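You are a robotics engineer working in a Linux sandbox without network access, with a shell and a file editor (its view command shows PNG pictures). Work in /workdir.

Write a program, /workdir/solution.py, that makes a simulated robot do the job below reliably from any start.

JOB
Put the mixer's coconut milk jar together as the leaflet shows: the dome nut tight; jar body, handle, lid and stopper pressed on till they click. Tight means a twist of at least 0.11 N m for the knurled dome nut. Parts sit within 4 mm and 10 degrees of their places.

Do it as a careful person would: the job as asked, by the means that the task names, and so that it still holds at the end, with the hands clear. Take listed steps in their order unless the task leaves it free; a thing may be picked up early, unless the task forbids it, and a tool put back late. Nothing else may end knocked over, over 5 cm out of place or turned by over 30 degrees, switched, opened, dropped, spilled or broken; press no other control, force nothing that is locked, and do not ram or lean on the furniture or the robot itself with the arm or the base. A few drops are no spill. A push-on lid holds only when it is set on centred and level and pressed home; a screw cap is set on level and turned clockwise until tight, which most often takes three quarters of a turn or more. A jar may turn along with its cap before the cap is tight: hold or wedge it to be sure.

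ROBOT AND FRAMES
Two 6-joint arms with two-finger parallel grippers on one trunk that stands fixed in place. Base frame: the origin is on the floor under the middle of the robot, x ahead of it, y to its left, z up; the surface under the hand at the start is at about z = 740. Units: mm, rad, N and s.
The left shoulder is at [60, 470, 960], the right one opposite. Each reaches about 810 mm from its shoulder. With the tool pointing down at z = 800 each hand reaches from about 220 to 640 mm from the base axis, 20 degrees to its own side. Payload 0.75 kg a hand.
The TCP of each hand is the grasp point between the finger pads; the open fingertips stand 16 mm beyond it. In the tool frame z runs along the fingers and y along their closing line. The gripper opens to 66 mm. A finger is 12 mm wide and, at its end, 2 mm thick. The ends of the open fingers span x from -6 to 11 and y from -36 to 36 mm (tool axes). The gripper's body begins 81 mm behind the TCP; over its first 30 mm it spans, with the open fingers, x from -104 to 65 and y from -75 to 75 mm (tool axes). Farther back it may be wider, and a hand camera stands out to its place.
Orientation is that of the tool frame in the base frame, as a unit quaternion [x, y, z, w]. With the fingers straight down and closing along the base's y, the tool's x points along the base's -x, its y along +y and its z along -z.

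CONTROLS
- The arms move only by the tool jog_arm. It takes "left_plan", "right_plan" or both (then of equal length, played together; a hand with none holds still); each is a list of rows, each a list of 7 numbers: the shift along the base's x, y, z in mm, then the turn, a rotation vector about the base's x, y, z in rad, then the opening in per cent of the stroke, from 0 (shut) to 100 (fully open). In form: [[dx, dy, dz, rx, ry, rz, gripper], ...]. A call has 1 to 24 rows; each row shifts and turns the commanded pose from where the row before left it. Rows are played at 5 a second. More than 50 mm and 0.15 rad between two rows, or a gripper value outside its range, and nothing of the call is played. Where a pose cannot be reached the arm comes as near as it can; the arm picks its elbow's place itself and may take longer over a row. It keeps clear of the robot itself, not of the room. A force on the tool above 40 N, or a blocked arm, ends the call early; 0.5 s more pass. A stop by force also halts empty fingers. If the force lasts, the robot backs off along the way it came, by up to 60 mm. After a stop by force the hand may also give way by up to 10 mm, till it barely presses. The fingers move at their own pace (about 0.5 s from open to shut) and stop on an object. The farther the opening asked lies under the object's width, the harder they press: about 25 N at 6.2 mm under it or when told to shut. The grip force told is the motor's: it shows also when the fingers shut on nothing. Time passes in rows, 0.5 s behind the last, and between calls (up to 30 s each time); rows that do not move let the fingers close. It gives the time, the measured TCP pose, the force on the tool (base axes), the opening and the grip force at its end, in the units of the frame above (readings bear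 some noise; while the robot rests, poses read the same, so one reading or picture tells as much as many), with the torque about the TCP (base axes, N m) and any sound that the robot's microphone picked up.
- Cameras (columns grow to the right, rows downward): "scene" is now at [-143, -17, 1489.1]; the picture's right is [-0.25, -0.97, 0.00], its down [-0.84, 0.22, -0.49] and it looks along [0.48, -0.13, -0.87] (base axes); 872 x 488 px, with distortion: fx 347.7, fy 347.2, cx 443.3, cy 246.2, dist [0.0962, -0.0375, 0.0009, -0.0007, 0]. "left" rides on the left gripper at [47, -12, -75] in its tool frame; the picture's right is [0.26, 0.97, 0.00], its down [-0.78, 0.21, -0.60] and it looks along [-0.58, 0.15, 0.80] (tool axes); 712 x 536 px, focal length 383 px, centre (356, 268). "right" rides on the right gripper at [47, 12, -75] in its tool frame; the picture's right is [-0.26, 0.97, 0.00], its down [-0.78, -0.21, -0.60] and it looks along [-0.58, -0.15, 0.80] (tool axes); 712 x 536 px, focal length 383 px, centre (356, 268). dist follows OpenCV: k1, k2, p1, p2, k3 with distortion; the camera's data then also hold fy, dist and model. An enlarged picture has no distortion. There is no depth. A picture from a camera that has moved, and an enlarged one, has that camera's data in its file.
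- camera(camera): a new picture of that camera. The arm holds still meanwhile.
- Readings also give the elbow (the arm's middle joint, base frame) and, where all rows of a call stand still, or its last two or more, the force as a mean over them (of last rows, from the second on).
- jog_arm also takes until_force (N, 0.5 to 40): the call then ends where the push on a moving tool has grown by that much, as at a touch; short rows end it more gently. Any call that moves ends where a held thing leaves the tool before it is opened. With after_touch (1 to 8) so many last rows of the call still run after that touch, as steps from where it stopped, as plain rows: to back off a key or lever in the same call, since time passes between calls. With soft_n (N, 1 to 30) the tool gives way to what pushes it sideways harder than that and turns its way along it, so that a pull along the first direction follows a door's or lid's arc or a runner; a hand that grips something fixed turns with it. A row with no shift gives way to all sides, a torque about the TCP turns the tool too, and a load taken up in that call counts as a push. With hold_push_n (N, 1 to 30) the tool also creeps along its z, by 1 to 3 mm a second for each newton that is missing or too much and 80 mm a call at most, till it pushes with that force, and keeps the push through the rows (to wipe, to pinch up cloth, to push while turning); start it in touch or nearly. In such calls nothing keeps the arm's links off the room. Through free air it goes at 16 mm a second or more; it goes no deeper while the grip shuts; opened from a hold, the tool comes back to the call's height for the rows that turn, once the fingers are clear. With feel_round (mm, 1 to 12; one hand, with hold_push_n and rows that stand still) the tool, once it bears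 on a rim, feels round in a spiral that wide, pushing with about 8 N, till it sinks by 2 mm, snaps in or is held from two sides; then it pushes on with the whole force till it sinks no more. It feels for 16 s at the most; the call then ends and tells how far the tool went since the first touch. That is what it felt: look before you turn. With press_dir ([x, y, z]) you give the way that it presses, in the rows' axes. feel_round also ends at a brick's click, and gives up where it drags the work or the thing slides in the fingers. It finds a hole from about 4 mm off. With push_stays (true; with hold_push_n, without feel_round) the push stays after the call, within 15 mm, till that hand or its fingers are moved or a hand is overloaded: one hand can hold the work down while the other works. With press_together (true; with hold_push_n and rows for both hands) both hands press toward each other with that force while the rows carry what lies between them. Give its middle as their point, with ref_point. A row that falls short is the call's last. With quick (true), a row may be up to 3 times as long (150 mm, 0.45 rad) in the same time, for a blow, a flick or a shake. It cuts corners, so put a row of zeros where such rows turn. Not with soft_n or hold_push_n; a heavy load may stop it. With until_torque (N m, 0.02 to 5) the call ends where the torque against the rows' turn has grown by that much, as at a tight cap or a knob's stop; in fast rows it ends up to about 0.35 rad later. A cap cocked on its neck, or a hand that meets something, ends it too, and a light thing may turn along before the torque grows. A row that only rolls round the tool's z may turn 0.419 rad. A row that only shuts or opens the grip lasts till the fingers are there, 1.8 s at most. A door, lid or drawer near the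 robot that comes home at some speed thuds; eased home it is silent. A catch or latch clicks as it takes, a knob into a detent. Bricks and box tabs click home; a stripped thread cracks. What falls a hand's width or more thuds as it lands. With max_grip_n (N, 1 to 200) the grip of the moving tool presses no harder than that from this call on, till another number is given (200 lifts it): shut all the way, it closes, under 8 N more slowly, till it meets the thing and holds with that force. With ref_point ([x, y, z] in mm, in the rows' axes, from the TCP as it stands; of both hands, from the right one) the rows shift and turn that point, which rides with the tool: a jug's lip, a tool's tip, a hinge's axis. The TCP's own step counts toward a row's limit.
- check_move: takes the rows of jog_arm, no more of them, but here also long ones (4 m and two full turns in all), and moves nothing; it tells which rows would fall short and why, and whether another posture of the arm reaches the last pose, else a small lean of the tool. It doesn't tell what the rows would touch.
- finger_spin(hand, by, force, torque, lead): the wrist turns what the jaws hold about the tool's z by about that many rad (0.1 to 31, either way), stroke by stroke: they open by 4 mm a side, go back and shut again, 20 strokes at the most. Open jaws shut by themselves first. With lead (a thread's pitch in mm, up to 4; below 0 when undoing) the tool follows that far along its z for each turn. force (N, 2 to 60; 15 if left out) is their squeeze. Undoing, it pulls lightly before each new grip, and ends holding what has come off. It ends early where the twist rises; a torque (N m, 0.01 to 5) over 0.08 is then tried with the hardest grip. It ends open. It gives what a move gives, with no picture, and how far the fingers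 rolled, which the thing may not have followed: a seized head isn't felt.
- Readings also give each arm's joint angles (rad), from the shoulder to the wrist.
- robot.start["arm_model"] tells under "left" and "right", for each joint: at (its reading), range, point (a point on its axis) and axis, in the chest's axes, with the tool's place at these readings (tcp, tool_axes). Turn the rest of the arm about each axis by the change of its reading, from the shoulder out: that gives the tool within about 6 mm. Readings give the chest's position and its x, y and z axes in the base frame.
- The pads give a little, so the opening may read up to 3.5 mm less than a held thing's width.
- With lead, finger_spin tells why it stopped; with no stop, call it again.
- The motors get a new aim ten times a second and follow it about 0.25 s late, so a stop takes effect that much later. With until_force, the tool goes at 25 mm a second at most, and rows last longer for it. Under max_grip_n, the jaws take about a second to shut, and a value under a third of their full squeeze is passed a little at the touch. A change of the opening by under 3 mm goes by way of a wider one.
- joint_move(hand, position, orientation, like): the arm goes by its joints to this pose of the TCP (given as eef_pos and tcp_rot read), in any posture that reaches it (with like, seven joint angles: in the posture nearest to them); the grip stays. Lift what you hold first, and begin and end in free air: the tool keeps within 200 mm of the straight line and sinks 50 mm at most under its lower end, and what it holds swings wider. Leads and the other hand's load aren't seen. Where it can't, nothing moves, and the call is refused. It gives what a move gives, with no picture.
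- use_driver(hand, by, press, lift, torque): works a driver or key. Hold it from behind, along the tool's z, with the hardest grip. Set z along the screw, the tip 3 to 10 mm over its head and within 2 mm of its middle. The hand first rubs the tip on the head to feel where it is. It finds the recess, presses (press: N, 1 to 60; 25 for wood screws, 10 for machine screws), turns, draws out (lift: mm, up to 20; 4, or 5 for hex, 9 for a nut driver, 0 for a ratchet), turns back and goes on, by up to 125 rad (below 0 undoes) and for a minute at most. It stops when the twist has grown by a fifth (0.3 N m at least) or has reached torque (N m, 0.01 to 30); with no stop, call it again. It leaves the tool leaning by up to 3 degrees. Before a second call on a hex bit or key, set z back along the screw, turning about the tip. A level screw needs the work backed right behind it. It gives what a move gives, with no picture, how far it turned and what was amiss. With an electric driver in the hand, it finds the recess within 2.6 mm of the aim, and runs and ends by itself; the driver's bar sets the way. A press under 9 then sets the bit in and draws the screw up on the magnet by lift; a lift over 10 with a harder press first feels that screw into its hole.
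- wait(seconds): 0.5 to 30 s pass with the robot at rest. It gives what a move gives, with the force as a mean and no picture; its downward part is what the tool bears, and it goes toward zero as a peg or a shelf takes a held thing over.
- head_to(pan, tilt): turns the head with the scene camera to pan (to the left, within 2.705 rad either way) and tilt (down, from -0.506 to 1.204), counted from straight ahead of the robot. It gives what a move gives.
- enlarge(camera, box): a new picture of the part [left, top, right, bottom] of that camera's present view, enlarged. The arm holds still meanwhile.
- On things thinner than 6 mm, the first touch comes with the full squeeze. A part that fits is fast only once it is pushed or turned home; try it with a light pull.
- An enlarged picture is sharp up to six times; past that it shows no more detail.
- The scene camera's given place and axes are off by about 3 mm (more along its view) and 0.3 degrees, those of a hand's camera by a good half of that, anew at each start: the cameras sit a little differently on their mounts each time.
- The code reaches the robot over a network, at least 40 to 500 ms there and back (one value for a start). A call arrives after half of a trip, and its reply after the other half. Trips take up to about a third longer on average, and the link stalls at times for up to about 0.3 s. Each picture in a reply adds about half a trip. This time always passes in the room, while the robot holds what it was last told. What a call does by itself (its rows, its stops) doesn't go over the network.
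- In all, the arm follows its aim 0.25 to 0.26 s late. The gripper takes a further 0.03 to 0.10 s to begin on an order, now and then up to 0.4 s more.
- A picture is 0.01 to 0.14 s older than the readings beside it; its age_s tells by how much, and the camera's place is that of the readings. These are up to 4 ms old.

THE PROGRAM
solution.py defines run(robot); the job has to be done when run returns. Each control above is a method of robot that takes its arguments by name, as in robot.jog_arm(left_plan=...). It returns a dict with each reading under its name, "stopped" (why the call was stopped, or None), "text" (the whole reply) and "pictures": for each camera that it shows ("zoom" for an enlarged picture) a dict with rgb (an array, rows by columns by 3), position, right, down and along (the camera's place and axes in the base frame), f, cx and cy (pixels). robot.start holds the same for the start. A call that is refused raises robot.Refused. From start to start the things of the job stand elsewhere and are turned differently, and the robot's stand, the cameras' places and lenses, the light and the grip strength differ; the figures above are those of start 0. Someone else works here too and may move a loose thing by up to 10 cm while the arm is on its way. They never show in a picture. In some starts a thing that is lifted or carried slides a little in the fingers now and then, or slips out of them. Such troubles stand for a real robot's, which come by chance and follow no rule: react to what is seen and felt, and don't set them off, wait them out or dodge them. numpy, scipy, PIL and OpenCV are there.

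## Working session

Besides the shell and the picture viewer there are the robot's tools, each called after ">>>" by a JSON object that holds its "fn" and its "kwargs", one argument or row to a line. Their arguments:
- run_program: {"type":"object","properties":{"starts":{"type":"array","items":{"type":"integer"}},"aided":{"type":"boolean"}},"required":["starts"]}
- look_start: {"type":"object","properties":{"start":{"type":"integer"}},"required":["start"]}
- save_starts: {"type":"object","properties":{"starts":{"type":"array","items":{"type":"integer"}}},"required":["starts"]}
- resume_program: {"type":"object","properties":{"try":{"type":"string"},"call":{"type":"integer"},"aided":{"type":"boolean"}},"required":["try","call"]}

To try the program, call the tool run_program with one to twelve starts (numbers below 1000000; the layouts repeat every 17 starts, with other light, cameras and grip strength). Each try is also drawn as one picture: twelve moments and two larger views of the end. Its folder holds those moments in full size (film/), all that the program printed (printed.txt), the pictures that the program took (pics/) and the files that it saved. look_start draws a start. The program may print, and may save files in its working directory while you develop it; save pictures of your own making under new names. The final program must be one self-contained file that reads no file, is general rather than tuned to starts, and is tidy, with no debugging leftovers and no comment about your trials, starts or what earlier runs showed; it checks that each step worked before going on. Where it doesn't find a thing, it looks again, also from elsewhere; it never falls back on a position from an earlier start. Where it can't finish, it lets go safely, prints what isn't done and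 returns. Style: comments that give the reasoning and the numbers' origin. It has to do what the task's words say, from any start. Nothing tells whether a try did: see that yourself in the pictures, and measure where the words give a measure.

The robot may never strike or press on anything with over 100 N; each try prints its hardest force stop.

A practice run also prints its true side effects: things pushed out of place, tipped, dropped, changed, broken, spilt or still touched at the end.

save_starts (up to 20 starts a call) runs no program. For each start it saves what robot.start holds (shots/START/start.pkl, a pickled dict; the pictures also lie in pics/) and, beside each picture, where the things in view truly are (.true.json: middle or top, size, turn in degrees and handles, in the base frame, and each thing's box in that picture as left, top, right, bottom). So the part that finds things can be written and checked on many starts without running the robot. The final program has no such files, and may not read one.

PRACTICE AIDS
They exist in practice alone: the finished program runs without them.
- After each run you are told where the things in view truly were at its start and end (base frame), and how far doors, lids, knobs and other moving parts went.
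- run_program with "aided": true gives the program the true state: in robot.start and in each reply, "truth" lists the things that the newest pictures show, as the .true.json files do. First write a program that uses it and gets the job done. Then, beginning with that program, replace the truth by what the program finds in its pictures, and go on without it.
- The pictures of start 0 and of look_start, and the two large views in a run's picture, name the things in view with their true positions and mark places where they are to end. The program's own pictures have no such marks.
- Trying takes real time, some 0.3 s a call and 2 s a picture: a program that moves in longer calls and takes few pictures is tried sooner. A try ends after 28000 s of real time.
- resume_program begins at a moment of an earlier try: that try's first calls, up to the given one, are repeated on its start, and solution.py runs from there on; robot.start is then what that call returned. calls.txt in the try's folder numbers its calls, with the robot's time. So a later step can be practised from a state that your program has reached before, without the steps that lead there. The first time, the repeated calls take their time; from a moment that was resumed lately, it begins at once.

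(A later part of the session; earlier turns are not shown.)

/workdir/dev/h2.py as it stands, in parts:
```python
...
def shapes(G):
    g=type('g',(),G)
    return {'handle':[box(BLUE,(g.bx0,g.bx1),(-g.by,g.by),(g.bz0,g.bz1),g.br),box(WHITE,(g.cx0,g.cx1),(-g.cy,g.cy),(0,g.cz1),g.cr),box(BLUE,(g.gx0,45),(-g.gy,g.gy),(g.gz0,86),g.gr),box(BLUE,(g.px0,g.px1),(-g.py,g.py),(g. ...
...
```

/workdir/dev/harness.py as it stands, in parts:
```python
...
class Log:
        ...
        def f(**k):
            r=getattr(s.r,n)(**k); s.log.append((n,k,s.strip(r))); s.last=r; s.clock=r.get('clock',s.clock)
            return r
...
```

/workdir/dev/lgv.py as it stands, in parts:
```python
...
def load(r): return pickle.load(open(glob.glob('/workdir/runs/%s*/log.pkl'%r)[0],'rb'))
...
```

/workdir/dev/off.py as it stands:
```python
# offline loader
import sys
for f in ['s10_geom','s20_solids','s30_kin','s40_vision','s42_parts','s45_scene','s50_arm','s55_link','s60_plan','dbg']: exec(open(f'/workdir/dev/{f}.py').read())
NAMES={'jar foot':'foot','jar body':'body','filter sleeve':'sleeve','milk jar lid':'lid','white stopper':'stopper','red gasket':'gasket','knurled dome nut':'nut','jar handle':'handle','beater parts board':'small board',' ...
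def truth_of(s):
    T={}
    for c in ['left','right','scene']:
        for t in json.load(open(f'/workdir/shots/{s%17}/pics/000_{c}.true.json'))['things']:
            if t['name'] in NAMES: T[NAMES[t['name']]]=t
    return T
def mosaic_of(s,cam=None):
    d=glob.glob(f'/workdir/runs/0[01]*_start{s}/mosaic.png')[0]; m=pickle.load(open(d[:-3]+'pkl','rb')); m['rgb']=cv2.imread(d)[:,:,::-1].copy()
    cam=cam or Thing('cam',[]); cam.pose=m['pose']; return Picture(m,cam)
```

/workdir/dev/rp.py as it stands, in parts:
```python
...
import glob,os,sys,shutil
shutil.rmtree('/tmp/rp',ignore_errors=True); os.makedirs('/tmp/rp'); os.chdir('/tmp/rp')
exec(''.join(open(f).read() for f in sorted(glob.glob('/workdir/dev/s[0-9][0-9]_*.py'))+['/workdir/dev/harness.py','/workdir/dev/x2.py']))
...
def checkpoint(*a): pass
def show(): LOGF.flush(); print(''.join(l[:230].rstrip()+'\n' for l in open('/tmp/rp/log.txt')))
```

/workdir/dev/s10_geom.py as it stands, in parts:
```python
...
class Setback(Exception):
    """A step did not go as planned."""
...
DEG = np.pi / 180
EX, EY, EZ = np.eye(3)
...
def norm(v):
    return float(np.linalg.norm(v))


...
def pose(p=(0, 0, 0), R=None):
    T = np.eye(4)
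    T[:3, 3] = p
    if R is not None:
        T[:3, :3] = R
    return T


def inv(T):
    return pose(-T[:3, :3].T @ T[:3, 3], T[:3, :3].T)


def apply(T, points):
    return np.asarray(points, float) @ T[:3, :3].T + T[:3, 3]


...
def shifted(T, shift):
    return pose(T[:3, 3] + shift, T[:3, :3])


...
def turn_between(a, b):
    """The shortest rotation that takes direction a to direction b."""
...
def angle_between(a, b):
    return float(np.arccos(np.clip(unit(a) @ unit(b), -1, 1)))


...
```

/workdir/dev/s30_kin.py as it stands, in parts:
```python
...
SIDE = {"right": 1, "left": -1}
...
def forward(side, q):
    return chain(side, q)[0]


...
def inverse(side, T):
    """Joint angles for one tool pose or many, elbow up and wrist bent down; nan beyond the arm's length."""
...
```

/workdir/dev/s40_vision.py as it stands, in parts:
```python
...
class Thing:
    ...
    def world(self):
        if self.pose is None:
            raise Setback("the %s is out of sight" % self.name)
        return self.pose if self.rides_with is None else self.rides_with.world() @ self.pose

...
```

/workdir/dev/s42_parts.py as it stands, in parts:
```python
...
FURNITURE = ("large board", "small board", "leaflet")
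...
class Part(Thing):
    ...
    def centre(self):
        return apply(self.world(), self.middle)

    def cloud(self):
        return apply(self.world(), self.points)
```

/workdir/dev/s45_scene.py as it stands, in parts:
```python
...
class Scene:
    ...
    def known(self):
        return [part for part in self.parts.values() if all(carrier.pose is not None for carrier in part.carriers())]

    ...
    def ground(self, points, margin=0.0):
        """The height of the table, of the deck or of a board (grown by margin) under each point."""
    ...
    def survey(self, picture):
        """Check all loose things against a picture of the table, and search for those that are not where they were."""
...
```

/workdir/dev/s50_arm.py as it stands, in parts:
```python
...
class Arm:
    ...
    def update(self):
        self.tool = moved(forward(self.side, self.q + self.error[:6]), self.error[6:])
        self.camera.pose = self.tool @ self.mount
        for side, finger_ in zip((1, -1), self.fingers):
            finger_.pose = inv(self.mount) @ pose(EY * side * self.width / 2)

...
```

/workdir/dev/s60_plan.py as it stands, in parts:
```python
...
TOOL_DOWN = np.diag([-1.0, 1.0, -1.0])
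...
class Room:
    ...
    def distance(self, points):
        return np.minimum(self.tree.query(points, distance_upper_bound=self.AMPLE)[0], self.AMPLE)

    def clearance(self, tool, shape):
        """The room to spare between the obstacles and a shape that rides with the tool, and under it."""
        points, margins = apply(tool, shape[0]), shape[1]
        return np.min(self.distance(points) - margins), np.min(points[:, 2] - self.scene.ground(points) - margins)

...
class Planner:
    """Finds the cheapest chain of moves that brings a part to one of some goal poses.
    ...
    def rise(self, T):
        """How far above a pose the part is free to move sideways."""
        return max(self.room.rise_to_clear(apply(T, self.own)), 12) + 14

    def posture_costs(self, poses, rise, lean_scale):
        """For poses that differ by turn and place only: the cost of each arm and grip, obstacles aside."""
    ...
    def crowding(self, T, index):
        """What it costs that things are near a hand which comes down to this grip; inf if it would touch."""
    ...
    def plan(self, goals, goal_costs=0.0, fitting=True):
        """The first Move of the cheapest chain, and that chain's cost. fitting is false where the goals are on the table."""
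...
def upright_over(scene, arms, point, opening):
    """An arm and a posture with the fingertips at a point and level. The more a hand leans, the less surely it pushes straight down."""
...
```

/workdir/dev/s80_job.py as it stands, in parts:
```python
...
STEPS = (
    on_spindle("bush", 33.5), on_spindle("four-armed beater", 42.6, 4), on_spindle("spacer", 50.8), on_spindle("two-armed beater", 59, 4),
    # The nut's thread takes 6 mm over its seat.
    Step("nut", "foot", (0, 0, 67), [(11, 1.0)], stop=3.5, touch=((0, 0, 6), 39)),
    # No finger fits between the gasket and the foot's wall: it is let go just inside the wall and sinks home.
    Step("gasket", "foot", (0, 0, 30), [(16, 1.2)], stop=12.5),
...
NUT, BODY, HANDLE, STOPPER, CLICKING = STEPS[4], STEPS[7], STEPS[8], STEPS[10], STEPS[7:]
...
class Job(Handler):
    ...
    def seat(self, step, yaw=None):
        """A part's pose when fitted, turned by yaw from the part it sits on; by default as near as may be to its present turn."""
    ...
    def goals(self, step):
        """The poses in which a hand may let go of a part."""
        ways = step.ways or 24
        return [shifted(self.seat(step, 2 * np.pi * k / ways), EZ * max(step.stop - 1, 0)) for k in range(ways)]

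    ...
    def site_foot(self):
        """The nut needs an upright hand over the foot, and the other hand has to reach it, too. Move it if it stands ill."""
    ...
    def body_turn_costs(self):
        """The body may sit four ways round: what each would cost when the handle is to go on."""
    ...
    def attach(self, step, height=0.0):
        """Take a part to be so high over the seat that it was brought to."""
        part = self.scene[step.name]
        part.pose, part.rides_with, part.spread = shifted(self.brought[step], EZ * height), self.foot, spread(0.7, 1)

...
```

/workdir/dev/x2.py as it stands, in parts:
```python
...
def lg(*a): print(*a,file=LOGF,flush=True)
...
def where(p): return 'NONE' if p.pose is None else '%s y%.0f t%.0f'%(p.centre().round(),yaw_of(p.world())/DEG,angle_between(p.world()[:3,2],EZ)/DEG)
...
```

```bash
cd /workdir/dev; cat > sv.py <<'E'
exec(open('/workdir/dev/off.py').read())
import time,os,cProfile,pstats
for s in map(int,sys.argv[1:]):
    t=time.time(); sc=Scene(); sc.survey(mosaic_of(s)); pickle.dump((sc.edge,{n:p.pose for n,p in sc.parts.items()}),open('/workdir/dev/scn%d.pkl'%s,'wb'))
    T=truth_of(s); print(s,'%.0fs'%(time.time()-t),[ (n,int(norm(p.centre()-T[n]['centre'])),int(angle_between(p.pose[:3,2],EZ)/DEG),T[n]['tilt']) if p.pose is not None else (n,None) for n,p in sc.parts.items() if n in T and n not in FURNITURE and (p.pose is None or norm(p.centre()-T[n]['centre'])>12 or abs(angle_between(p.pose[:3,2],EZ)/DEG-T[n]['tilt'])>15)],flush=True)
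E
export OMP_NUM_THREADS=1; (python3 sv.py 17 18 19 20 21 22 23 24 25 > o1.txt 2>&1 &) ; timeout 560 python3 sv.py 26 27 28 29 30 31 32 33 > o2.txt 2>&1; sleep 20; cat o1.txt o2.txt
```

```text
17 38s []
18 40s []
19 44s [('nut', 9, 0, 86)]
20 54s []
21 46s []
22 30s [('sleeve', 19, 0, 0)]
23 41s []
24 32s [('nut', 8, 0, 180)]
25 32s []
26 36s []
27 43s []
28 45s []
29 45s []
30 43s [('sleeve', 4, 172, 13)]
31 90s []
32 32s [('spacer', 12, 0, 0), ('nut', 13, 0, 0), ('gasket', 14, 10, 10), ('sleeve', 15, 1, 10), ('handle', 13, 57, 48)]
33 28s []
```

```bash
cd /workdir/dev; cat > pl.py <<'E'
exec(open('/workdir/dev/rp.py').read())
class FakeJob(Job):
    def __init__(H,s):
        H.scene=Scene(); H.scene.edge,P=pickle.load(open('/workdir/dev/scn%d.pkl'%s,'rb'))
        for n,T in P.items(): H.scene[n].pose=T
        H.arms=[Arm(None,n) for n in SIDE]
        for a in H.arms: a.q=inverse(a.side,pose([340,-490*a.side-30,1060],TOOL_DOWN)); a.width=66; a.update()
        H.foot,H.site,H.done,H.brought=H.scene['foot'],np.zeros(3),[],{}
    def inspect(H,p): pass
    def fetch(H,part,goals,goal_costs=0.0,fitting=True,seen=False):
        for k in range(7):
            m,c=Planner(H.scene,H.arms,part).plan(goals(),goal_costs,fitting)
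            part.pose=m.goal
            if m.final: return m
        raise Setback('loop')
    def set_down(H,m): pass
def flip(p,up,sc):
    c=p.centre(); R=turn_between(up,EZ); p.pose=pose(c-R@p.middle,R); p.pose[2,3]+=sc.ground(c[None])[0]-p.cloud()[:,2].min()
if __name__=='__main__':
  for s in map(int,sys.argv[1:]):
    H=FakeJob(s); lg('#### start',s,'edge',H.scene.edge,'foot',where(H.foot))
    if s==24: flip(H.scene['nut'],-EZ,H.scene)
    if s==19: flip(H.scene['nut'],EX,H.scene)
    if s==30: flip(H.scene['sleeve'],EZ,H.scene)
    try: H.site_foot()
    except Setback as e: lg('FAIL foot',e)
    for st in STEPS:
        p=H.scene[st.name]
        try:
            n=LOGF.tell(); costs=H.body_turn_costs() if st is BODY else 0.0
            if st is BODY: LOGF.seek(n); LOGF.truncate(); lg(' body costs',costs)
            H.fetch(p,lambda:H.goals(st),costs)
        except Setback as e: lg('FAIL',st.name,e,where(p))
        H.brought[st]=inv(H.foot.world())@H.seat(st); H.attach(st)
        if st.touch:
            try: a,q=upright_over(H.scene,H.arms,apply(p.world(),st.touch[0])+EZ*25,st.touch[1]); lg('   over',st.name,a.name,round(angle_between(forward(a.side,q)[:3,2],-EZ)/DEG),q)
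            except Setback as e: lg('FAIL over',st.name)
  LOGF.flush(); open('/workdir/dev/pl%s.txt'%sys.argv[1],'w').write(open(LOGF.name).read())
E
sed -i "s#shutil.rmtree('/tmp/rp',ignore_errors=True); os.makedirs('/tmp/rp'); os.chdir('/tmp/rp')#RP=os.environ.get('RP','/tmp/rp'); shutil.rmtree(RP,ignore_errors=True); os.makedirs(RP); os.chdir(RP)#; s#open('/tmp/rp/log.txt')#open(RP+'/log.txt')#" rp.py
export OMP_NUM_THREADS=1; (RP=/tmp/rp2 python3 pl.py 17 18 19 20 21 22 23 24 25 > o1.txt 2>&1 &) ; time timeout 560 python3 pl.py 26 27 28 29 30 31 32 33 > o2.txt 2>&1; sleep 20; cat o1.txt o2.txt; grep -h -E "FAIL|####" pl17.txt pl26.txt
```

```text
#### start 26 edge 242.0 foot [441. -68. 779.] y88 t0
FAIL handle no hand has a way to bring the handle to its place [347. 210. 763.] y-177 t90
#### start 27 edge 286.0 foot [ 587. -206.  779.] y80 t0
FAIL sleeve no hand has a way to bring the sleeve to its place [596. 196. 798.] y-5 t6
FAIL handle no hand has a way to bring the handle to its place [366.  -6. 763.] y-172 t90
#### start 28 edge 248.0 foot [475. -80. 779.] y88 t0
FAIL handle no hand has a way to bring the handle to its place [434.   2. 752.] y118 t85
FAIL stopper no hand has a way to bring the stopper to its place [ 614. -248.  756.] y11 t120
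#### start 29 edge 242.0 foot [ 481. -115.  779.] y86 t0
FAIL handle no hand has a way to bring the handle to its place [312. 168. 764.] y13 t89
#### start 30 edge 242.0 foot [ 374. -136.  779.] y36 t0
#### start 31 edge 242.0 foot [ 471. -182.  779.] y80 t0
#### start 32 edge 288.0 foot [ 539. -102.  779.] y60 t0
FAIL sleeve no hand has a way to bring the sleeve to its place [624. 310. 801.] y-16 t1
#### start 33 edge 246.0 foot [ 534. -189.  779.] y-4 t0
FAIL handle no hand has a way to bring the handle to its place [330. 126. 763.] y-126 t90
real	7m2.057s
user	6m55.442s
sys	0m2.796s
grep: pl17.txt: No such file or directory
```

```bash
cd /workdir/dev; sleep 100; cat o1.txt; cat pl26.txt | cut -c1-260 | grep -v -E "PLAN (bush|spacer|four|two)" | head -120
```

```text
#### start 26 edge 242.0 foot [441. -68. 779.] y88 t0
 PLAN foot 4.8s cost 7.0 [('r', 93, 0, 0, [328.0, -45.0], [0.0, 0.0, 1.0])]
 PLAN nut 2.6s cost 7.0 [('r', 297, 0, 0, [328.0, -45.0], [0.0, 0.0, 1.0])]
   over nut right 0 [ 1.01  0.64  1.31  0.    1.19 -0.04]
 PLAN gasket 4.0s cost 16.2 [('r', 273, 30, 40, [328.0, -45.0], [0.0, 0.0, 1.0])]
 PLAN sleeve 8.9s cost 7.1 [('l', 159, 1, 0, [328.0, -45.0], [0.0, 0.0, 1.0])]
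 body costs [0. 0. 0. 0.]
 PLAN body 4.6s cost 7.8 [('l', 115, 7, 7, [328.0, -45.0], [0.0, 0.0, 1.0])]
FAIL handle no hand has a way to bring the handle to its place [347. 210. 763.] y-177 t90
   over handle right 0 [ 0.9   0.75  0.89  0.    1.5  -0.15]
 PLAN lid 6.1s cost 8.8 [('l', 158, 10, 10, [328.0, -45.0], [0.0, 0.0, 1.0])]
   over lid right 0 [ 1.01  0.55  1.15  0.    1.44 -0.04]
 PLAN stopper 9.5s cost 7.1 [('r', 122, 2, 0, [328.0, -45.0], [0.0, 0.0, 1.0])]
   over stopper right 0 [ 1.01  0.54  1.09  0.    1.51 -0.04]
#### start 27 edge 286.0 foot [ 587. -206.  779.] y80 t0
 PLAN foot 4.2s cost 7.1 [('r', 225, 0, 0, [372.0, -180.0], [0.0, 0.0, 1.0])]
 PLAN nut 1.3s cost 7.0 [('r', 262, 0, 0, [372.0, -180.0], [0.0, 0.0, 1.0])]
   over nut right 0 [ 0.75  0.41  1.72  0.    1.02 -0.3 ]
 PLAN gasket 4.9s cost 16.0 [('r', 471, 32, 40, [372.0, -180.0], [0.0, 0.0, 1.0])]
FAIL sleeve no hand has a way to bring the sleeve to its place [596. 196. 798.] y-5 t6
 body costs [0. 0. 0. 0.]
 PLAN body 5.0s cost 10.2 [('r', 139, 21, 21, [372.0, -180.0], [0.0, 0.0, 1.0])]
FAIL handle no hand has a way to bring the handle to its place [366.  -6. 763.] y-172 t90
   over handle right 0 [ 0.83  0.52  1.3   0.    1.33 -0.22]
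 PLAN lid 5.8s cost 16.2 [('l', 57, 39, 50, [372.0, -180.0], [0.0, 0.0, 1.0])]
   over lid right 0 [ 0.75  0.28  1.58  0.    1.28 -0.3 ]
 PLAN stopper 8.2s cost 7.5 [('r', 123, 10, 10, [372.0, -180.0], [0.0, 0.0, 1.0])]
   over stopper right 0 [ 0.75  0.27  1.53  0.    1.35 -0.3 ]
#### start 28 edge 248.0 foot [475. -80. 779.] y88 t0
 PLAN foot 3.8s cost 7.0 [('r', 93, 0, 0, [469.0, -120.0], [0.0, 0.0, 1.0])]
 PLAN nut 2.2s cost 7.0 [('r', 262, 0, 0, [469.0, -120.0], [0.0, 0.0, 1.0])]
   over nut right 0 [ 0.71  0.77  1.07  0.    1.3  -0.08]
 PLAN gasket 5.3s cost 17.1 [('r', 317, 40, 40, [469.0, -120.0], [0.0, 0.0, 1.0])]
 PLAN sleeve 6.7s cost 14.2 [('l', 137, 5, 0, [330.0, -60.0], [0.0, 0.0, 1.0]), ('r', 181, 0, 0, [469.0, -120.0], [0.0, 0.0, 1.0])]
 PLAN sleeve 5.9s cost 7.0 [('r', 181, 0, 0, [469.0, -120.0], [0.0, 0.0, 1.0])]
 body costs [0. 0. 0. 0.]
 PLAN body 3.0s cost 16.6 [('l', 31, 41, 41, [469.0, -120.0], [0.0, 0.0, 1.0])]
FAIL handle no hand has a way to bring the handle to its place [434.   2. 752.] y118 t85
   over handle right 0 [ 0.83  0.57  1.22  0.    1.36 -0.22]
 PLAN lid 4.8s cost 16.1 [('l', 827, 40, 50, [469.0, -120.0], [0.0, 0.0, 1.0])]
   over lid right 0 [ 0.71  0.71  0.86  0.    1.56 -0.08]
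FAIL stopper no hand has a way to bring the stopper to its place [ 614. -248.  756.] y11 t120
   over stopper right 0 [ 0.71  0.72  0.79  0.    1.64 -0.08]
#### start 29 edge 242.0 foot [ 481. -115.  779.] y86 t0
 PLAN foot 4.4s cost 7.0 [('r', 93, 0, 0, [328.0, -60.0], [0.0, 0.0, 1.0])]
 PLAN nut 2.6s cost 7.1 [('r', 332, 0, 0, [328.0, -60.0], [0.0, 0.0, 1.0])]
   over nut right 0 [ 0.99  0.6   1.39  0.    1.16 -0.06]
 PLAN gasket 5.3s cost 15.9 [('r', 251, 31, 40, [328.0, -60.0], [0.0, 0.0, 1.0])]
 PLAN sleeve 7.9s cost 7.6 [('l', 314, 7, 10, [328.0, -60.0], [0.0, 0.0, 1.0])]
 body costs [0. 0. 0. 0.]
 PLAN body 4.5s cost 7.9 [('l', 203, 8, 7, [328.0, -60.0], [0.0, 0.0, 1.0])]
FAIL handle no hand has a way to bring the handle to its place [312. 168. 764.] y13 t89
   over handle right 0 [ 0.88  0.69  0.99  0.    1.46 -0.17]
 PLAN lid 6.0s cost 9.1 [('l', 158, 7, 10, [328.0, -60.0], [0.0, 0.0, 1.0])]
   over lid right 0 [ 0.99  0.5   1.23  0.    1.41 -0.06]
 PLAN stopper 6.4s cost 11.6 [('r', 294, 30, 30, [328.0, -60.0], [0.0, 0.0, 1.0])]
   over stopper right 0 [ 0.99  0.49  1.18  0.    1.47 -0.06]
#### start 30 edge 242.0 foot [ 374. -136.  779.] y36 t0
 PLAN nut 2.6s cost 7.0 [('r', 262, 0, 0, [374.0, -136.0], [0.0, 0.0, 1.0])]
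   over nut right 0 [ 0.82  0.5   1.56  0.    1.08 -0.23]
 PLAN gasket 6.6s cost 16.9 [('r', 207, 40, 40, [374.0, -136.0], [0.0, 0.0, 1.0])]
 PLAN sleeve 11.5s cost 11.3 [('l', 162, 30, 30, [374.0, -136.0], [0.0, 0.0, 1.0])]
 body costs [0.11 0.   4.95 0.02]
 PLAN body 6.0s cost 12.1 [('r', 272, 31, 31, [374.0, -136.0], [0.0, 0.0, 1.0])]
 PLAN handle 0.6s cost 7.5 [('r', 17, 1, 0, [426.0, -98.0], [0.0, 0.0, 1.0])]
   over handle right 0 [ 0.79  0.67  1.02  0.    1.44 -0.25]
 PLAN lid 6.3s cost 13.5 [('l', 231, 40, 40, [374.0, -136.0], [0.0, 0.0, 1.0])]
   over lid right 0 [ 0.82  0.39  1.41  0.    1.34 -0.23]
 PLAN stopper 8.3s cost 7.0 [('r', 297, 0, 0, [374.0, -136.0], [0.0, 0.0, 1.0])]
   over stopper right 0 [ 0.82  0.38  1.36  0.    1.4  -0.23]
#### start 31 edge 242.0 foot [ 471. -182.  779.] y80 t0
 PLAN foot 4.6s cost 7.0 [('r', 93, 0, 0, [373.0, -135.0], [0.0, 0.0, 1.0])]
 PLAN nut 1.9s cost 7.0 [('r', 227, 0, 0, [373.0, -135.0], [0.0, 0.0, 1.0])]
   over nut right 0 [ 0.82  0.5   1.56  0.    1.08 -0.23]
 PLAN gasket 4.3s cost 16.0 [('r', 229, 32, 40, [373.0, -135.0], [0.0, 0.0, 1.0])]
 PLAN sleeve 3.3s cost 11.2 [('l', 162, 29, 30, [373.0, -135.0], [0.0, 0.0, 1.0])]
 body costs [ 0.07  0.01 44.94  0.  ]
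 PLAN body 2.3s cost 8.4 [('r', 115, 8, 7, [373.0, -135.0], [0.0, 0.0, 1.0])]
 PLAN handle 0.9s cost 15.1 [('r', 18, 49, 10, [373.0, -71.0], [0.0, 0.0, 1.0])]
   over handle right 0 [ 0.92  0.61  1.14  0.    1.39 -0.13]
 PLAN lid 1.8s cost 13.3 [('l', 231, 38, 40, [373.0, -135.0], [0.0, 0.0, 1.0])]
   over lid right 0 [ 0.82  0.39  1.41  0.    1.34 -0.23]
 PLAN stopper 4.3s cost 7.1 [('r', 227, 0, 0, [373.0, -135.0], [0.0, 0.0, 1.0])]
   over stopper right 0 [ 0.82  0.38  1.36  0.    1.4  -0.23]
#### start 32 edge 288.0 foot [ 539. -102.  779.] y60 t0
 PLAN foot 3.2s cost 7.0 [('r', 225, 0, 0, [479.0, -135.0], [0.0, 0.0, 1.0])]
 PLAN nut 1.7s cost 7.0 [('r', 297, 1, 0, [479.0, -135.0], [0.0, 0.0, 1.0])]
   over nut right 0 [ 0.68  0.76  1.08  0.    1.3  -0.11]
 PLAN gasket 2.5s cost 15.9 [('r', 273, 29, 40, [479.0, -135.0], [0.0, 0.0, 1.0])]
FAIL sleeve no hand has a way to bring the sleeve to its place [624. 310. 801.] y-16 t1
 body costs [39.69 39.69  0.    0.03]
 PLAN body 2.8s cost 24.1 [('l', 115, 7, 7, [544.0, 95.0], [0.0, 0.0, 1.0]), ('r', 295, 41, 41, [479.0, -135.0], [0.0, 0.0, 1.0])]
 PLAN body 3.4s cost 16.4 [('r', 295, 41, 41, [479.0, -135.0], [0.0, 0.0, 1.0])]
 PLAN handle 0.6s cost 20.3 [('r', 59, 13, 11, [553.0, -336.0], [0.9, 0.0, 0.5]), ('r', 17, 59, 0, [417.0, -118.0], [0.0, 0.0, 1.0])]
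 PLAN handle 0.7s cost 12.7 [('r', 17, 59, 0, [417.0, -118.0], [0.0, 0.0, 1.0])]
   over handle right 0 [ 0.79  0.55  1.24  0.    1.35 -0.26]
 PLAN lid 4.4s cost 19.3 [('l', 257, 50, 50, [479.0, -135.0], [0.0, 0.0, 1.0])]
   over lid right 0 [ 0.68  0.7   0.88  0.    1.56 -0.11]
 PLAN stopper 4.7s cost 17.2 [('l', 14, 30, 30, [328.0, -30.0], [0.0, 0.0, 1.0]), ('r', 192, 0, 0, [479.0, -135.0], [0.0, 0.0, 1.0])]
 PLAN stopper 5.7s cost 7.2 [('r', 192, 0, 0, [479.0, -135.0], [0.0, 0.0, 1.0])]
   over stopper right 0 [ 0.68  0.71  0.81  0.    1.63 -0.11]
#### start 33 edge 246.0 foot [ 534. -189.  779.] y-4 t0
 PLAN foot 6.1s cost 7.0 [('r', 225, 0, 0, [467.0, -120.0], [0.0, 0.0, 1.0])]
 PLAN nut 3.2s cost 7.0 [('r', 332, 0, 0, [467.0, -120.0], [0.0, 0.0, 1.0])]
   over nut right 0 [ 0.71  0.77  1.08  0.    1.3  -0.07]
 PLAN gasket 6.7s cost 16.1 [('r', 31, 32, 40, [467.0, -120.0], [0.0, 0.0, 1.0])]
 PLAN sleeve 8.1s cost 17.2 [('l', 184, 30, 30, [328.0, -165.0], [0.0, 0.0, 1.0]), ('r', 137, 0, 0, [467.0, -120.0], [0.0, 0.0, 1.0])]
 PLAN sleeve 6.8s cost 7.0 [('r', 137, 0, 0, [467.0, -120.0], [0.0, 0.0, 1.0])]
 body costs [0. 0. 0. 0.]
 PLAN body 3.1s cost 12.0 [('r', 8, 31, 31, [467.0, -120.0], [0.0, 0.0, 1.0])]
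FAIL handle no hand has a way to bring the handle to its place [330. 126. 763.] y-126 t90
   over handle right 0 [ 0.63  0.49  1.35  0.    1.31 -0.16]
 PLAN lid 4.4s cost 16.4 [('l', 22, 43, 50, [467.0, -120.0], [0.0, 0.0, 1.0])]
   over lid right 0 [ 0.71  0.71  0.88  0.    1.56 -0.07]
 PLAN stopper 4.6s cost 7.2 [('r', 192, 0, 0, [467.0, -120.0], [0.0, 0.0, 1.0])]
   over stopper right 0 [ 0.71  0.71  0.8   0.    1.63 -0.07]
```

```bash
cd /workdir/dev; sleep 30; cat o1.txt; cat pl17.txt | cut -c1-260 | grep -v -E "PLAN (bush|spacer|four|two|foot)|over (nut|lid|stop)|PLAN gasket" | head -120; grep -h -E "PLAN (bush|spacer|four|two)" pl17.txt pl26.txt | awk '{for(i=1;i<=NF;i++) if($i=="cost" && $(i+1)>11) print}' | cut -c1-200
```

```text
#### start 17 edge 242.0 foot [450. -67. 779.] y77 t0
 PLAN nut 1.8s cost 7.3 [('r', 332, 1, 0, [388.0, -120.0], [0.0, 0.0, 1.0])]
 PLAN sleeve 10.0s cost 11.0 [('l', 261, 30, 30, [388.0, -120.0], [0.0, 0.0, 1.0])]
 body costs [ 0.03  0.   28.86  0.12]
 PLAN body 4.7s cost 12.3 [('l', 382, 31, 31, [388.0, -120.0], [0.0, 0.0, 1.0])]
 PLAN handle 0.9s cost 31.3 [('r', 181, 50, 51, [522.0, -336.0], [0.9, 0.0, 0.5]), ('r', 17, 59, 0, [388.0, -184.0], [0.0, 0.0, 1.0])]
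 PLAN handle 0.6s cost 12.8 [('r', 17, 59, 0, [388.0, -184.0], [0.0, 0.0, 1.0])]
   over handle right 0 [ 0.7   0.33  1.61  0.    1.21 -0.08]
 PLAN lid 4.6s cost 12.3 [('l', 440, 30, 30, [388.0, -120.0], [0.0, 0.0, 1.0])]
 PLAN stopper 7.5s cost 7.1 [('r', 87, 0, 0, [388.0, -120.0], [0.0, 0.0, 1.0])]
#### start 18 edge 242.0 foot [477. -47. 779.] y91 t0
 PLAN nut 1.1s cost 16.9 [('r', 790, 30, 30, [472.0, -285.0], [0.0, 0.0, 1.0]), ('r', 787, 0, 0, [388.0, -30.0], [0.0, 0.0, 1.0])]
 PLAN nut 1.9s cost 7.0 [('r', 787, 0, 0, [388.0, -30.0], [0.0, 0.0, 1.0])]
 PLAN sleeve 9.2s cost 7.5 [('l', 512, 10, 10, [388.0, -30.0], [0.0, 0.0, 1.0])]
 body costs [0. 0. 0. 0.]
 PLAN body 5.0s cost 7.9 [('l', 49, 3, 7, [388.0, -30.0], [0.0, 0.0, 1.0])]
FAIL handle no hand has a way to bring the handle to its place [631. 198. 751.] y90 t90
   over handle left 0 [ 0.92  0.73  0.93 -0.    1.48  0.13]
 PLAN lid 4.9s cost 9.3 [('l', 158, 10, 10, [388.0, -30.0], [0.0, 0.0, 1.0])]
 PLAN stopper 6.1s cost 23.2 [('r', 234, 49, 70, [388.0, -30.0], [0.0, 0.0, 1.0])]
#### start 19 edge 244.0 foot [364. -83. 779.] y74 t0
 PLAN nut 1.5s cost 20.4 [('r', 231, 50, 40, [444.0, -315.0], [0.0, 0.0, 1.0]), ('r', 192, 0, 0, [330.0, -45.0], [0.0, 0.0, 1.0])]
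 PLAN nut 1.7s cost 7.0 [('r', 192, 0, 0, [330.0, -45.0], [0.0, 0.0, 1.0])]
 PLAN sleeve 7.0s cost 7.3 [('l', 159, 11, 0, [330.0, -45.0], [0.0, 0.0, 1.0])]
 body costs [ 0.    0.17 20.25 37.33]
 PLAN body 5.2s cost 7.8 [('l', 27, 7, 7, [330.0, -45.0], [0.0, 0.0, 1.0])]
 PLAN handle 0.5s cost 22.7 [('l', 56, 19, 19, [509.0, 81.0], [0.9, 0.0, 0.5]), ('l', 17, 59, 0, [330.0, 19.0], [0.0, 0.0, 1.0])]
 PLAN handle 0.3s cost 12.8 [('l', 17, 59, 0, [330.0, 19.0], [0.0, 0.0, 1.0])]
   over handle left 0 [ 1.02  0.64  1.09 -0.    1.41 -0.02]
 PLAN lid 5.9s cost 8.9 [('l', 333, 10, 10, [330.0, -45.0], [0.0, 0.0, 1.0])]
 PLAN stopper 6.2s cost 11.3 [('r', 755, 30, 30, [330.0, -45.0], [0.0, 0.0, 1.0])]
#### start 20 edge 290.0 foot [ 424. -128.  779.] y1 t0
 PLAN nut 1.6s cost 7.0 [('r', 227, 1, 0, [424.0, -128.0], [0.0, 0.0, 1.0])]
FAIL sleeve no hand has a way to bring the sleeve to its place [627. 238. 801.] y-28 t1
 body costs [0. 0. 0. 0.]
 PLAN body 1.8s cost 15.8 [('l', 141, 40, 41, [424.0, -128.0], [0.0, 0.0, 1.0])]
FAIL handle no hand has a way to bring the handle to its place [387.   6. 763.] y100 t90
   over handle right 0 [ 0.85  0.78  0.83  0.    1.53 -0.2 ]
 PLAN lid 2.4s cost 14.7 [('l', 651, 40, 40, [424.0, -128.0], [0.0, 0.0, 1.0])]
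 PLAN stopper 2.5s cost 14.6 [('r', 756, 40, 40, [424.0, -128.0], [0.0, 0.0, 1.0])]
#### start 21 edge 292.0 foot [ 446. -120.  779.] y-3 t0
 PLAN nut 0.9s cost 14.6 [('r', 261, 10, 10, [582.0, -300.0], [0.0, 0.0, 1.0]), ('r', 262, 0, 0, [378.0, -90.0], [0.0, 0.0, 1.0])]
 PLAN nut 1.0s cost 7.0 [('r', 262, 0, 0, [378.0, -90.0], [0.0, 0.0, 1.0])]
 PLAN sleeve 2.2s cost 9.1 [('l', 315, 20, 20, [378.0, -90.0], [0.0, 0.0, 1.0])]
 body costs [5.42 5.71 0.   0.01]
 PLAN body 1.8s cost 10.8 [('l', 469, 21, 21, [378.0, -90.0], [0.0, 0.0, 1.0])]
 PLAN handle 0.5s cost 14.5 [('r', 19, 40, 20, [314.0, -90.0], [0.0, 0.0, 1.0])]
   over handle right 0 [ 1.    0.4   1.49  0.    1.25 -0.05]
 PLAN lid 2.4s cost 11.3 [('l', 20, 30, 30, [378.0, -90.0], [0.0, 0.0, 1.0])]
 PLAN stopper 2.4s cost 18.8 [('r', 257, 50, 50, [378.0, -90.0], [0.0, 0.0, 1.0])]
#### start 22 edge 242.0 foot [ 420. -103.  779.] y-1 t0
 PLAN nut 2.1s cost 7.1 [('r', 332, 0, 0, [328.0, -45.0], [0.0, 0.0, 1.0])]
 PLAN sleeve 9.4s cost 7.3 [('l', 203, 1, 0, [328.0, -45.0], [0.0, 0.0, 1.0])]
 body costs [23.45  0.    0.15 20.22]
 PLAN body 5.6s cost 8.6 [('l', 490, 12, 12, [328.0, -45.0], [0.0, 0.0, 1.0])]
 PLAN handle 0.6s cost 12.8 [('l', 17, 58, 0, [264.0, -45.0], [0.0, 0.0, 1.0])]
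   over handle right 0 [ 1.14  0.45  1.41  0.    1.28 -0.17]
 PLAN lid 6.7s cost 8.8 [('l', 158, 9, 10, [328.0, -45.0], [0.0, 0.0, 1.0])]
 PLAN stopper 7.6s cost 8.9 [('r', 295, 20, 20, [328.0, -45.0], [0.0, 0.0, 1.0])]
#### start 23 edge 242.0 foot [ 352. -229.  779.] y20 t0
 PLAN nut 2.6s cost 7.0 [('r', 332, 0, 0, [328.0, -180.0], [0.0, 0.0, 1.0])]
FAIL sleeve no hand has a way to bring the sleeve to its place [521. 163. 801.] y-5 t4
 body costs [0. 0. 0. 0.]
 PLAN body 4.5s cost 8.1 [('r', 489, 7, 7, [328.0, -180.0], [0.0, 0.0, 1.0])]
FAIL handle no hand has a way to bring the handle to its place [332. -27. 763.] y-31 t90
   over handle right 0 [ 1.    0.14  1.88  0.    1.12 -0.05]
 PLAN lid 5.1s cost 14.5 [('l', 651, 40, 40, [328.0, -180.0], [0.0, 0.0, 1.0])]
FAIL stopper no hand has a way to bring the stopper to its place [ 552. -343.  756.] y20 t120
#### start 24 edge 242.0 foot [ 473. -151.  779.] y12 t0
FAIL nut no hand has a way to bring the nut to its place [ 581. -476.  750.] y180 t180
 PLAN sleeve 10.8s cost 8.6 [('l', 7, 15, 20, [328.0, -105.0], [0.0, 0.0, 1.0])]
 body costs [0. 0. 0. 0.]
 PLAN body 6.0s cost 8.8 [('l', 336, 12, 12, [328.0, -105.0], [0.0, 0.0, 1.0])]
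FAIL handle no hand has a way to bring the handle to its place [353.  32. 763.] y-174 t91
   over handle right 0 [ 0.83  0.23  1.76  0.    1.16 -0.21]
 PLAN lid 6.4s cost 10.3 [('l', 194, 20, 20, [328.0, -105.0], [0.0, 0.0, 1.0])]
 PLAN stopper 6.8s cost 7.1 [('r', 507, 0, 0, [328.0, -105.0], [0.0, 0.0, 1.0])]
#### start 25 edge 242.0 foot [ 370. -125.  779.] y81 t0
 PLAN nut 1.6s cost 7.1 [('r', 297, 0, 0, [328.0, -60.0], [0.0, 0.0, 1.0])]
 PLAN sleeve 6.8s cost 7.4 [('l', 159, 5, 0, [328.0, -60.0], [0.0, 0.0, 1.0])]
 body costs [0. 0. 0. 0.]
 PLAN body 3.7s cost 7.8 [('l', 203, 7, 7, [328.0, -60.0], [0.0, 0.0, 1.0])]
FAIL handle no hand has a way to bring the handle to its place [573. -68. 751.] y-75 t90
   over handle right 0 [ 0.88  0.69  0.99  0.    1.46 -0.17]
 PLAN lid 5.5s cost 9.1 [('l', 158, 10, 10, [328.0, -60.0], [0.0, 0.0, 1.0])]
 PLAN stopper 7.2s cost 7.4 [('r', 227, 0, 0, [328.0, -60.0], [0.0, 0.0, 1.0])]
```

```bash
cd /workdir/dev; cat > pw.py <<'E'
__name__='x'; exec(open('/workdir/dev/pl.py').read())
def why(H,name,T=None,scale=26):
    p=H.scene[name]; P=Planner(H.scene,H.arms,p); T=p.world() if T is None else T
    c=P.posture_costs(T[None],P.rise(T),scale*DEG)[0]; idx=np.flatnonzero(np.isfinite(c).any(0))
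    cr=np.array([P.crowding(T,i) for i in idx]); f=np.array([P.fouled[i] for i in idx])
    print(name,where(p),'rise %.0f'%P.rise(T),'finite',np.isfinite(c).sum(1),'fouled',f.sum(),'ok',np.isfinite(cr).sum())
    tot=c[:,idx].min(0)+cr
    for j in np.argsort(np.where(f,1e3,c[:,idx].min(0)))[:4].tolist()+np.argsort(tot)[:3].tolist():
        i=idx[j]; tool=T@P.grips.poses[i]; sh=P.shapes[P.grips.openings[i]]
        pts=apply(tool,sh[0]); d=P.room.distance(pts)-sh[1]; w=pts[d.argmin()]
        near=min((q for q in H.scene.known() if q is not p),key=lambda q:np.linalg.norm(q.cloud()-w,axis=1).min())
        print('  ',i,c[:,i],'lean %.0f'%(angle_between(tool[:3,2],-EZ)/DEG),'crowd',cr[j],np.array(P.room.clearance(tool,sh)),near.name,sh[0][d.argmin()])
    return P
E
cat > q1.py <<'E'
exec(open('/workdir/dev/pw.py').read())
for s in (20,23,27,32):
    H=FakeJob(s); print(s); P=why(H,'sleeve')
    T=shifted(np.eye(4),[400,-120,740]); 
for s in (23,28):
    H=FakeJob(s); print(s); why(H,'stopper')
H=FakeJob(24); flip(H.scene['nut'],-EZ,H.scene); why(H,'nut')
E
OMP_NUM_THREADS=1 python3 q1.py
```

```text
20
sleeve [627. 238. 801.] y-28 t1 rise 26 finite [  0 166] fouled 64 ok 102
   336 [ inf 0.31] lean 10 crowd 0.0 [21.   80.74] body [ -44.  -22. -137.]
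   358 [ inf 0.33] lean 10 crowd 0.0 [21.   80.74] body [ -44.  -22. -137.]
   314 [ inf 0.37] lean 10 crowd 0.0 [21.   80.79] body [ -44.  -22. -137.]
   380 [ inf 0.42] lean 10 crowd 0.0 [21.   80.76] body [ -44.  -22. -137.]
   336 [ inf 0.31] lean 10 crowd 0.0 [21.   80.74] body [ -44.  -22. -137.]
   358 [ inf 0.33] lean 10 crowd 0.0 [21.   80.74] body [ -44.  -22. -137.]
   314 [ inf 0.37] lean 10 crowd 0.0 [21.   80.79] body [ -44.  -22. -137.]
23
sleeve [521. 163. 801.] y-5 t4 rise 26 finite [  0 293] fouled 82 ok 211
   115 [ inf 0.03] lean 4 crowd 0.0 [21.   89.63] body [ -44.  -22. -137.]
   137 [ inf 0.03] lean 4 crowd 0.0 [21.   89.64] body [ -44.  -22. -137.]
   159 [ inf 0.04] lean 4 crowd 0.0 [21.   89.81] body [ -44.  -22. -137.]
   181 [ inf 0.04] lean 4 crowd 0.0 [21.  90.2] body [ -44.  -22. -137.]
   115 [ inf 0.03] lean 4 crowd 0.0 [21.   89.63] body [ -44.  -22. -137.]
   137 [ inf 0.03] lean 4 crowd 0.0 [21.   89.64] body [ -44.  -22. -137.]
   159 [ inf 0.04] lean 4 crowd 0.0 [21.   89.81] body [ -44.  -22. -137.]
27
sleeve [596. 196. 798.] y-5 t6 rise 26 finite [  0 203] fouled 67 ok 136
   247 [ inf 0.15] lean 6 crowd 0.0 [21.   88.43] body [ -44.  -22. -137.]
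   225 [ inf 0.15] lean 6 crowd 0.0 [21.   87.35] body [ -44.  -22. -137.]
   269 [ inf 0.18] lean 6 crowd 0.0 [21.   89.64] body [ -44.  -22. -137.]
   224 [ inf 0.21] lean 6 crowd 0.0 [21.   87.25] body [ -44.  -22. -137.]
   247 [ inf 0.15] lean 6 crowd 0.0 [21.   88.43] body [ -44.  -22. -137.]
   225 [ inf 0.15] lean 6 crowd 0.0 [21.   87.35] body [ -44.  -22. -137.]
   269 [ inf 0.18] lean 6 crowd 0.0 [21.   89.64] body [ -44.  -22. -137.]
32
sleeve [624. 310. 801.] y-16 t1 rise 26 finite [  0 222] fouled 68 ok 154
   247 [ inf 0.03] lean 1 crowd 0.0 [21.   92.27] body [ -44.  -22. -137.]
   225 [ inf 0.05] lean 1 crowd 0.0 [21.   92.25] body [ -44.  -22. -137.]
   269 [ inf 0.05] lean 1 crowd 0.0 [21.   92.36] body [ -44.  -22. -137.]
   291 [ inf 0.07] lean 1 crowd 0.0 [21.  92.5] body [ -44.  -22. -137.]
   247 [ inf 0.03] lean 1 crowd 0.0 [21.   92.27] body [ -44.  -22. -137.]
   225 [ inf 0.05] lean 1 crowd 0.0 [21.   92.25] body [ -44.  -22. -137.]
   269 [ inf 0.05] lean 1 crowd 0.0 [21.   92.36] body [ -44.  -22. -137.]
23
stopper [ 552. -343.  756.] y20 t120 rise 26 finite [13  0] fouled 13 ok 0
   276 [1.51  inf] lean 23 crowd inf [21.  0.] small board [ -44.  -22. -137.]
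   598 [1.66  inf] lean 23 crowd inf [21.   -0.21] leaflet [ -44.  -22. -137.]
   599 [0.42  inf] lean 16 crowd inf [19.95  0.54] nut [-12.52  34.37 -13.  ]
   600 [0.24  inf] lean 13 crowd inf [15.46  1.37] nut [-12.52  34.37 -13.  ]
   276 [1.51  inf] lean 23 crowd inf [21.  0.] small board [ -44.  -22. -137.]
   598 [1.66  inf] lean 23 crowd inf [21.   -0.21] leaflet [ -44.  -22. -137.]
   599 [0.42  inf] lean 16 crowd inf [19.95  0.54] nut [-12.52  34.37 -13.  ]
28
stopper [ 614. -248.  756.] y11 t120 rise 26 finite [13  0] fouled 13 ok 0
   206 [0.92  inf] lean 23 crowd inf [21.  0.] small board [ -44.  -22. -137.]
   207 [2.04  inf] lean 31 crowd inf [21.  -0.4] small board [ -44.  -22. -137.]
   241 [0.76  inf] lean 20 crowd inf [21.    4.18] small board [ -44.  -22. -137.]
   242 [2.27  inf] lean 30 crowd inf [21.    3.78] small board [ -44.  -22. -137.]
   206 [0.92  inf] lean 23 crowd inf [21.  0.] small board [ -44.  -22. -137.]
   207 [2.04  inf] lean 31 crowd inf [21.  -0.4] small board [ -44.  -22. -137.]
   241 [0.76  inf] lean 20 crowd inf [21.    4.18] small board [ -44.  -22. -137.]
nut [ 581. -476.  750.] y180 t180 rise 26 finite [134   0] fouled 0 ok 126
   245 [0.15  inf] lean 10 crowd 0.0 [21.    5.65] small board [ -44.  -22. -137.]
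   175 [0.15  inf] lean 10 crowd 0.0 [21.    5.65] leaflet [ -44.  -22. -137.]
   210 [0.15  inf] lean 10 crowd 0.0 [21.    5.65] small board [ -44.  -22. -137.]
   280 [0.15  inf] lean 10 crowd 0.0 [21.    5.65] small board [ -44.  -22. -137.]
   245 [0.15  inf] lean 10 crowd 0.0 [21.    5.65] small board [ -44.  -22. -137.]
   175 [0.15  inf] lean 10 crowd 0.0 [21.    5.65] leaflet [ -44.  -22. -137.]
   210 [0.15  inf] lean 10 crowd 0.0 [21.    5.65] small board [ -44.  -22. -137.]
```

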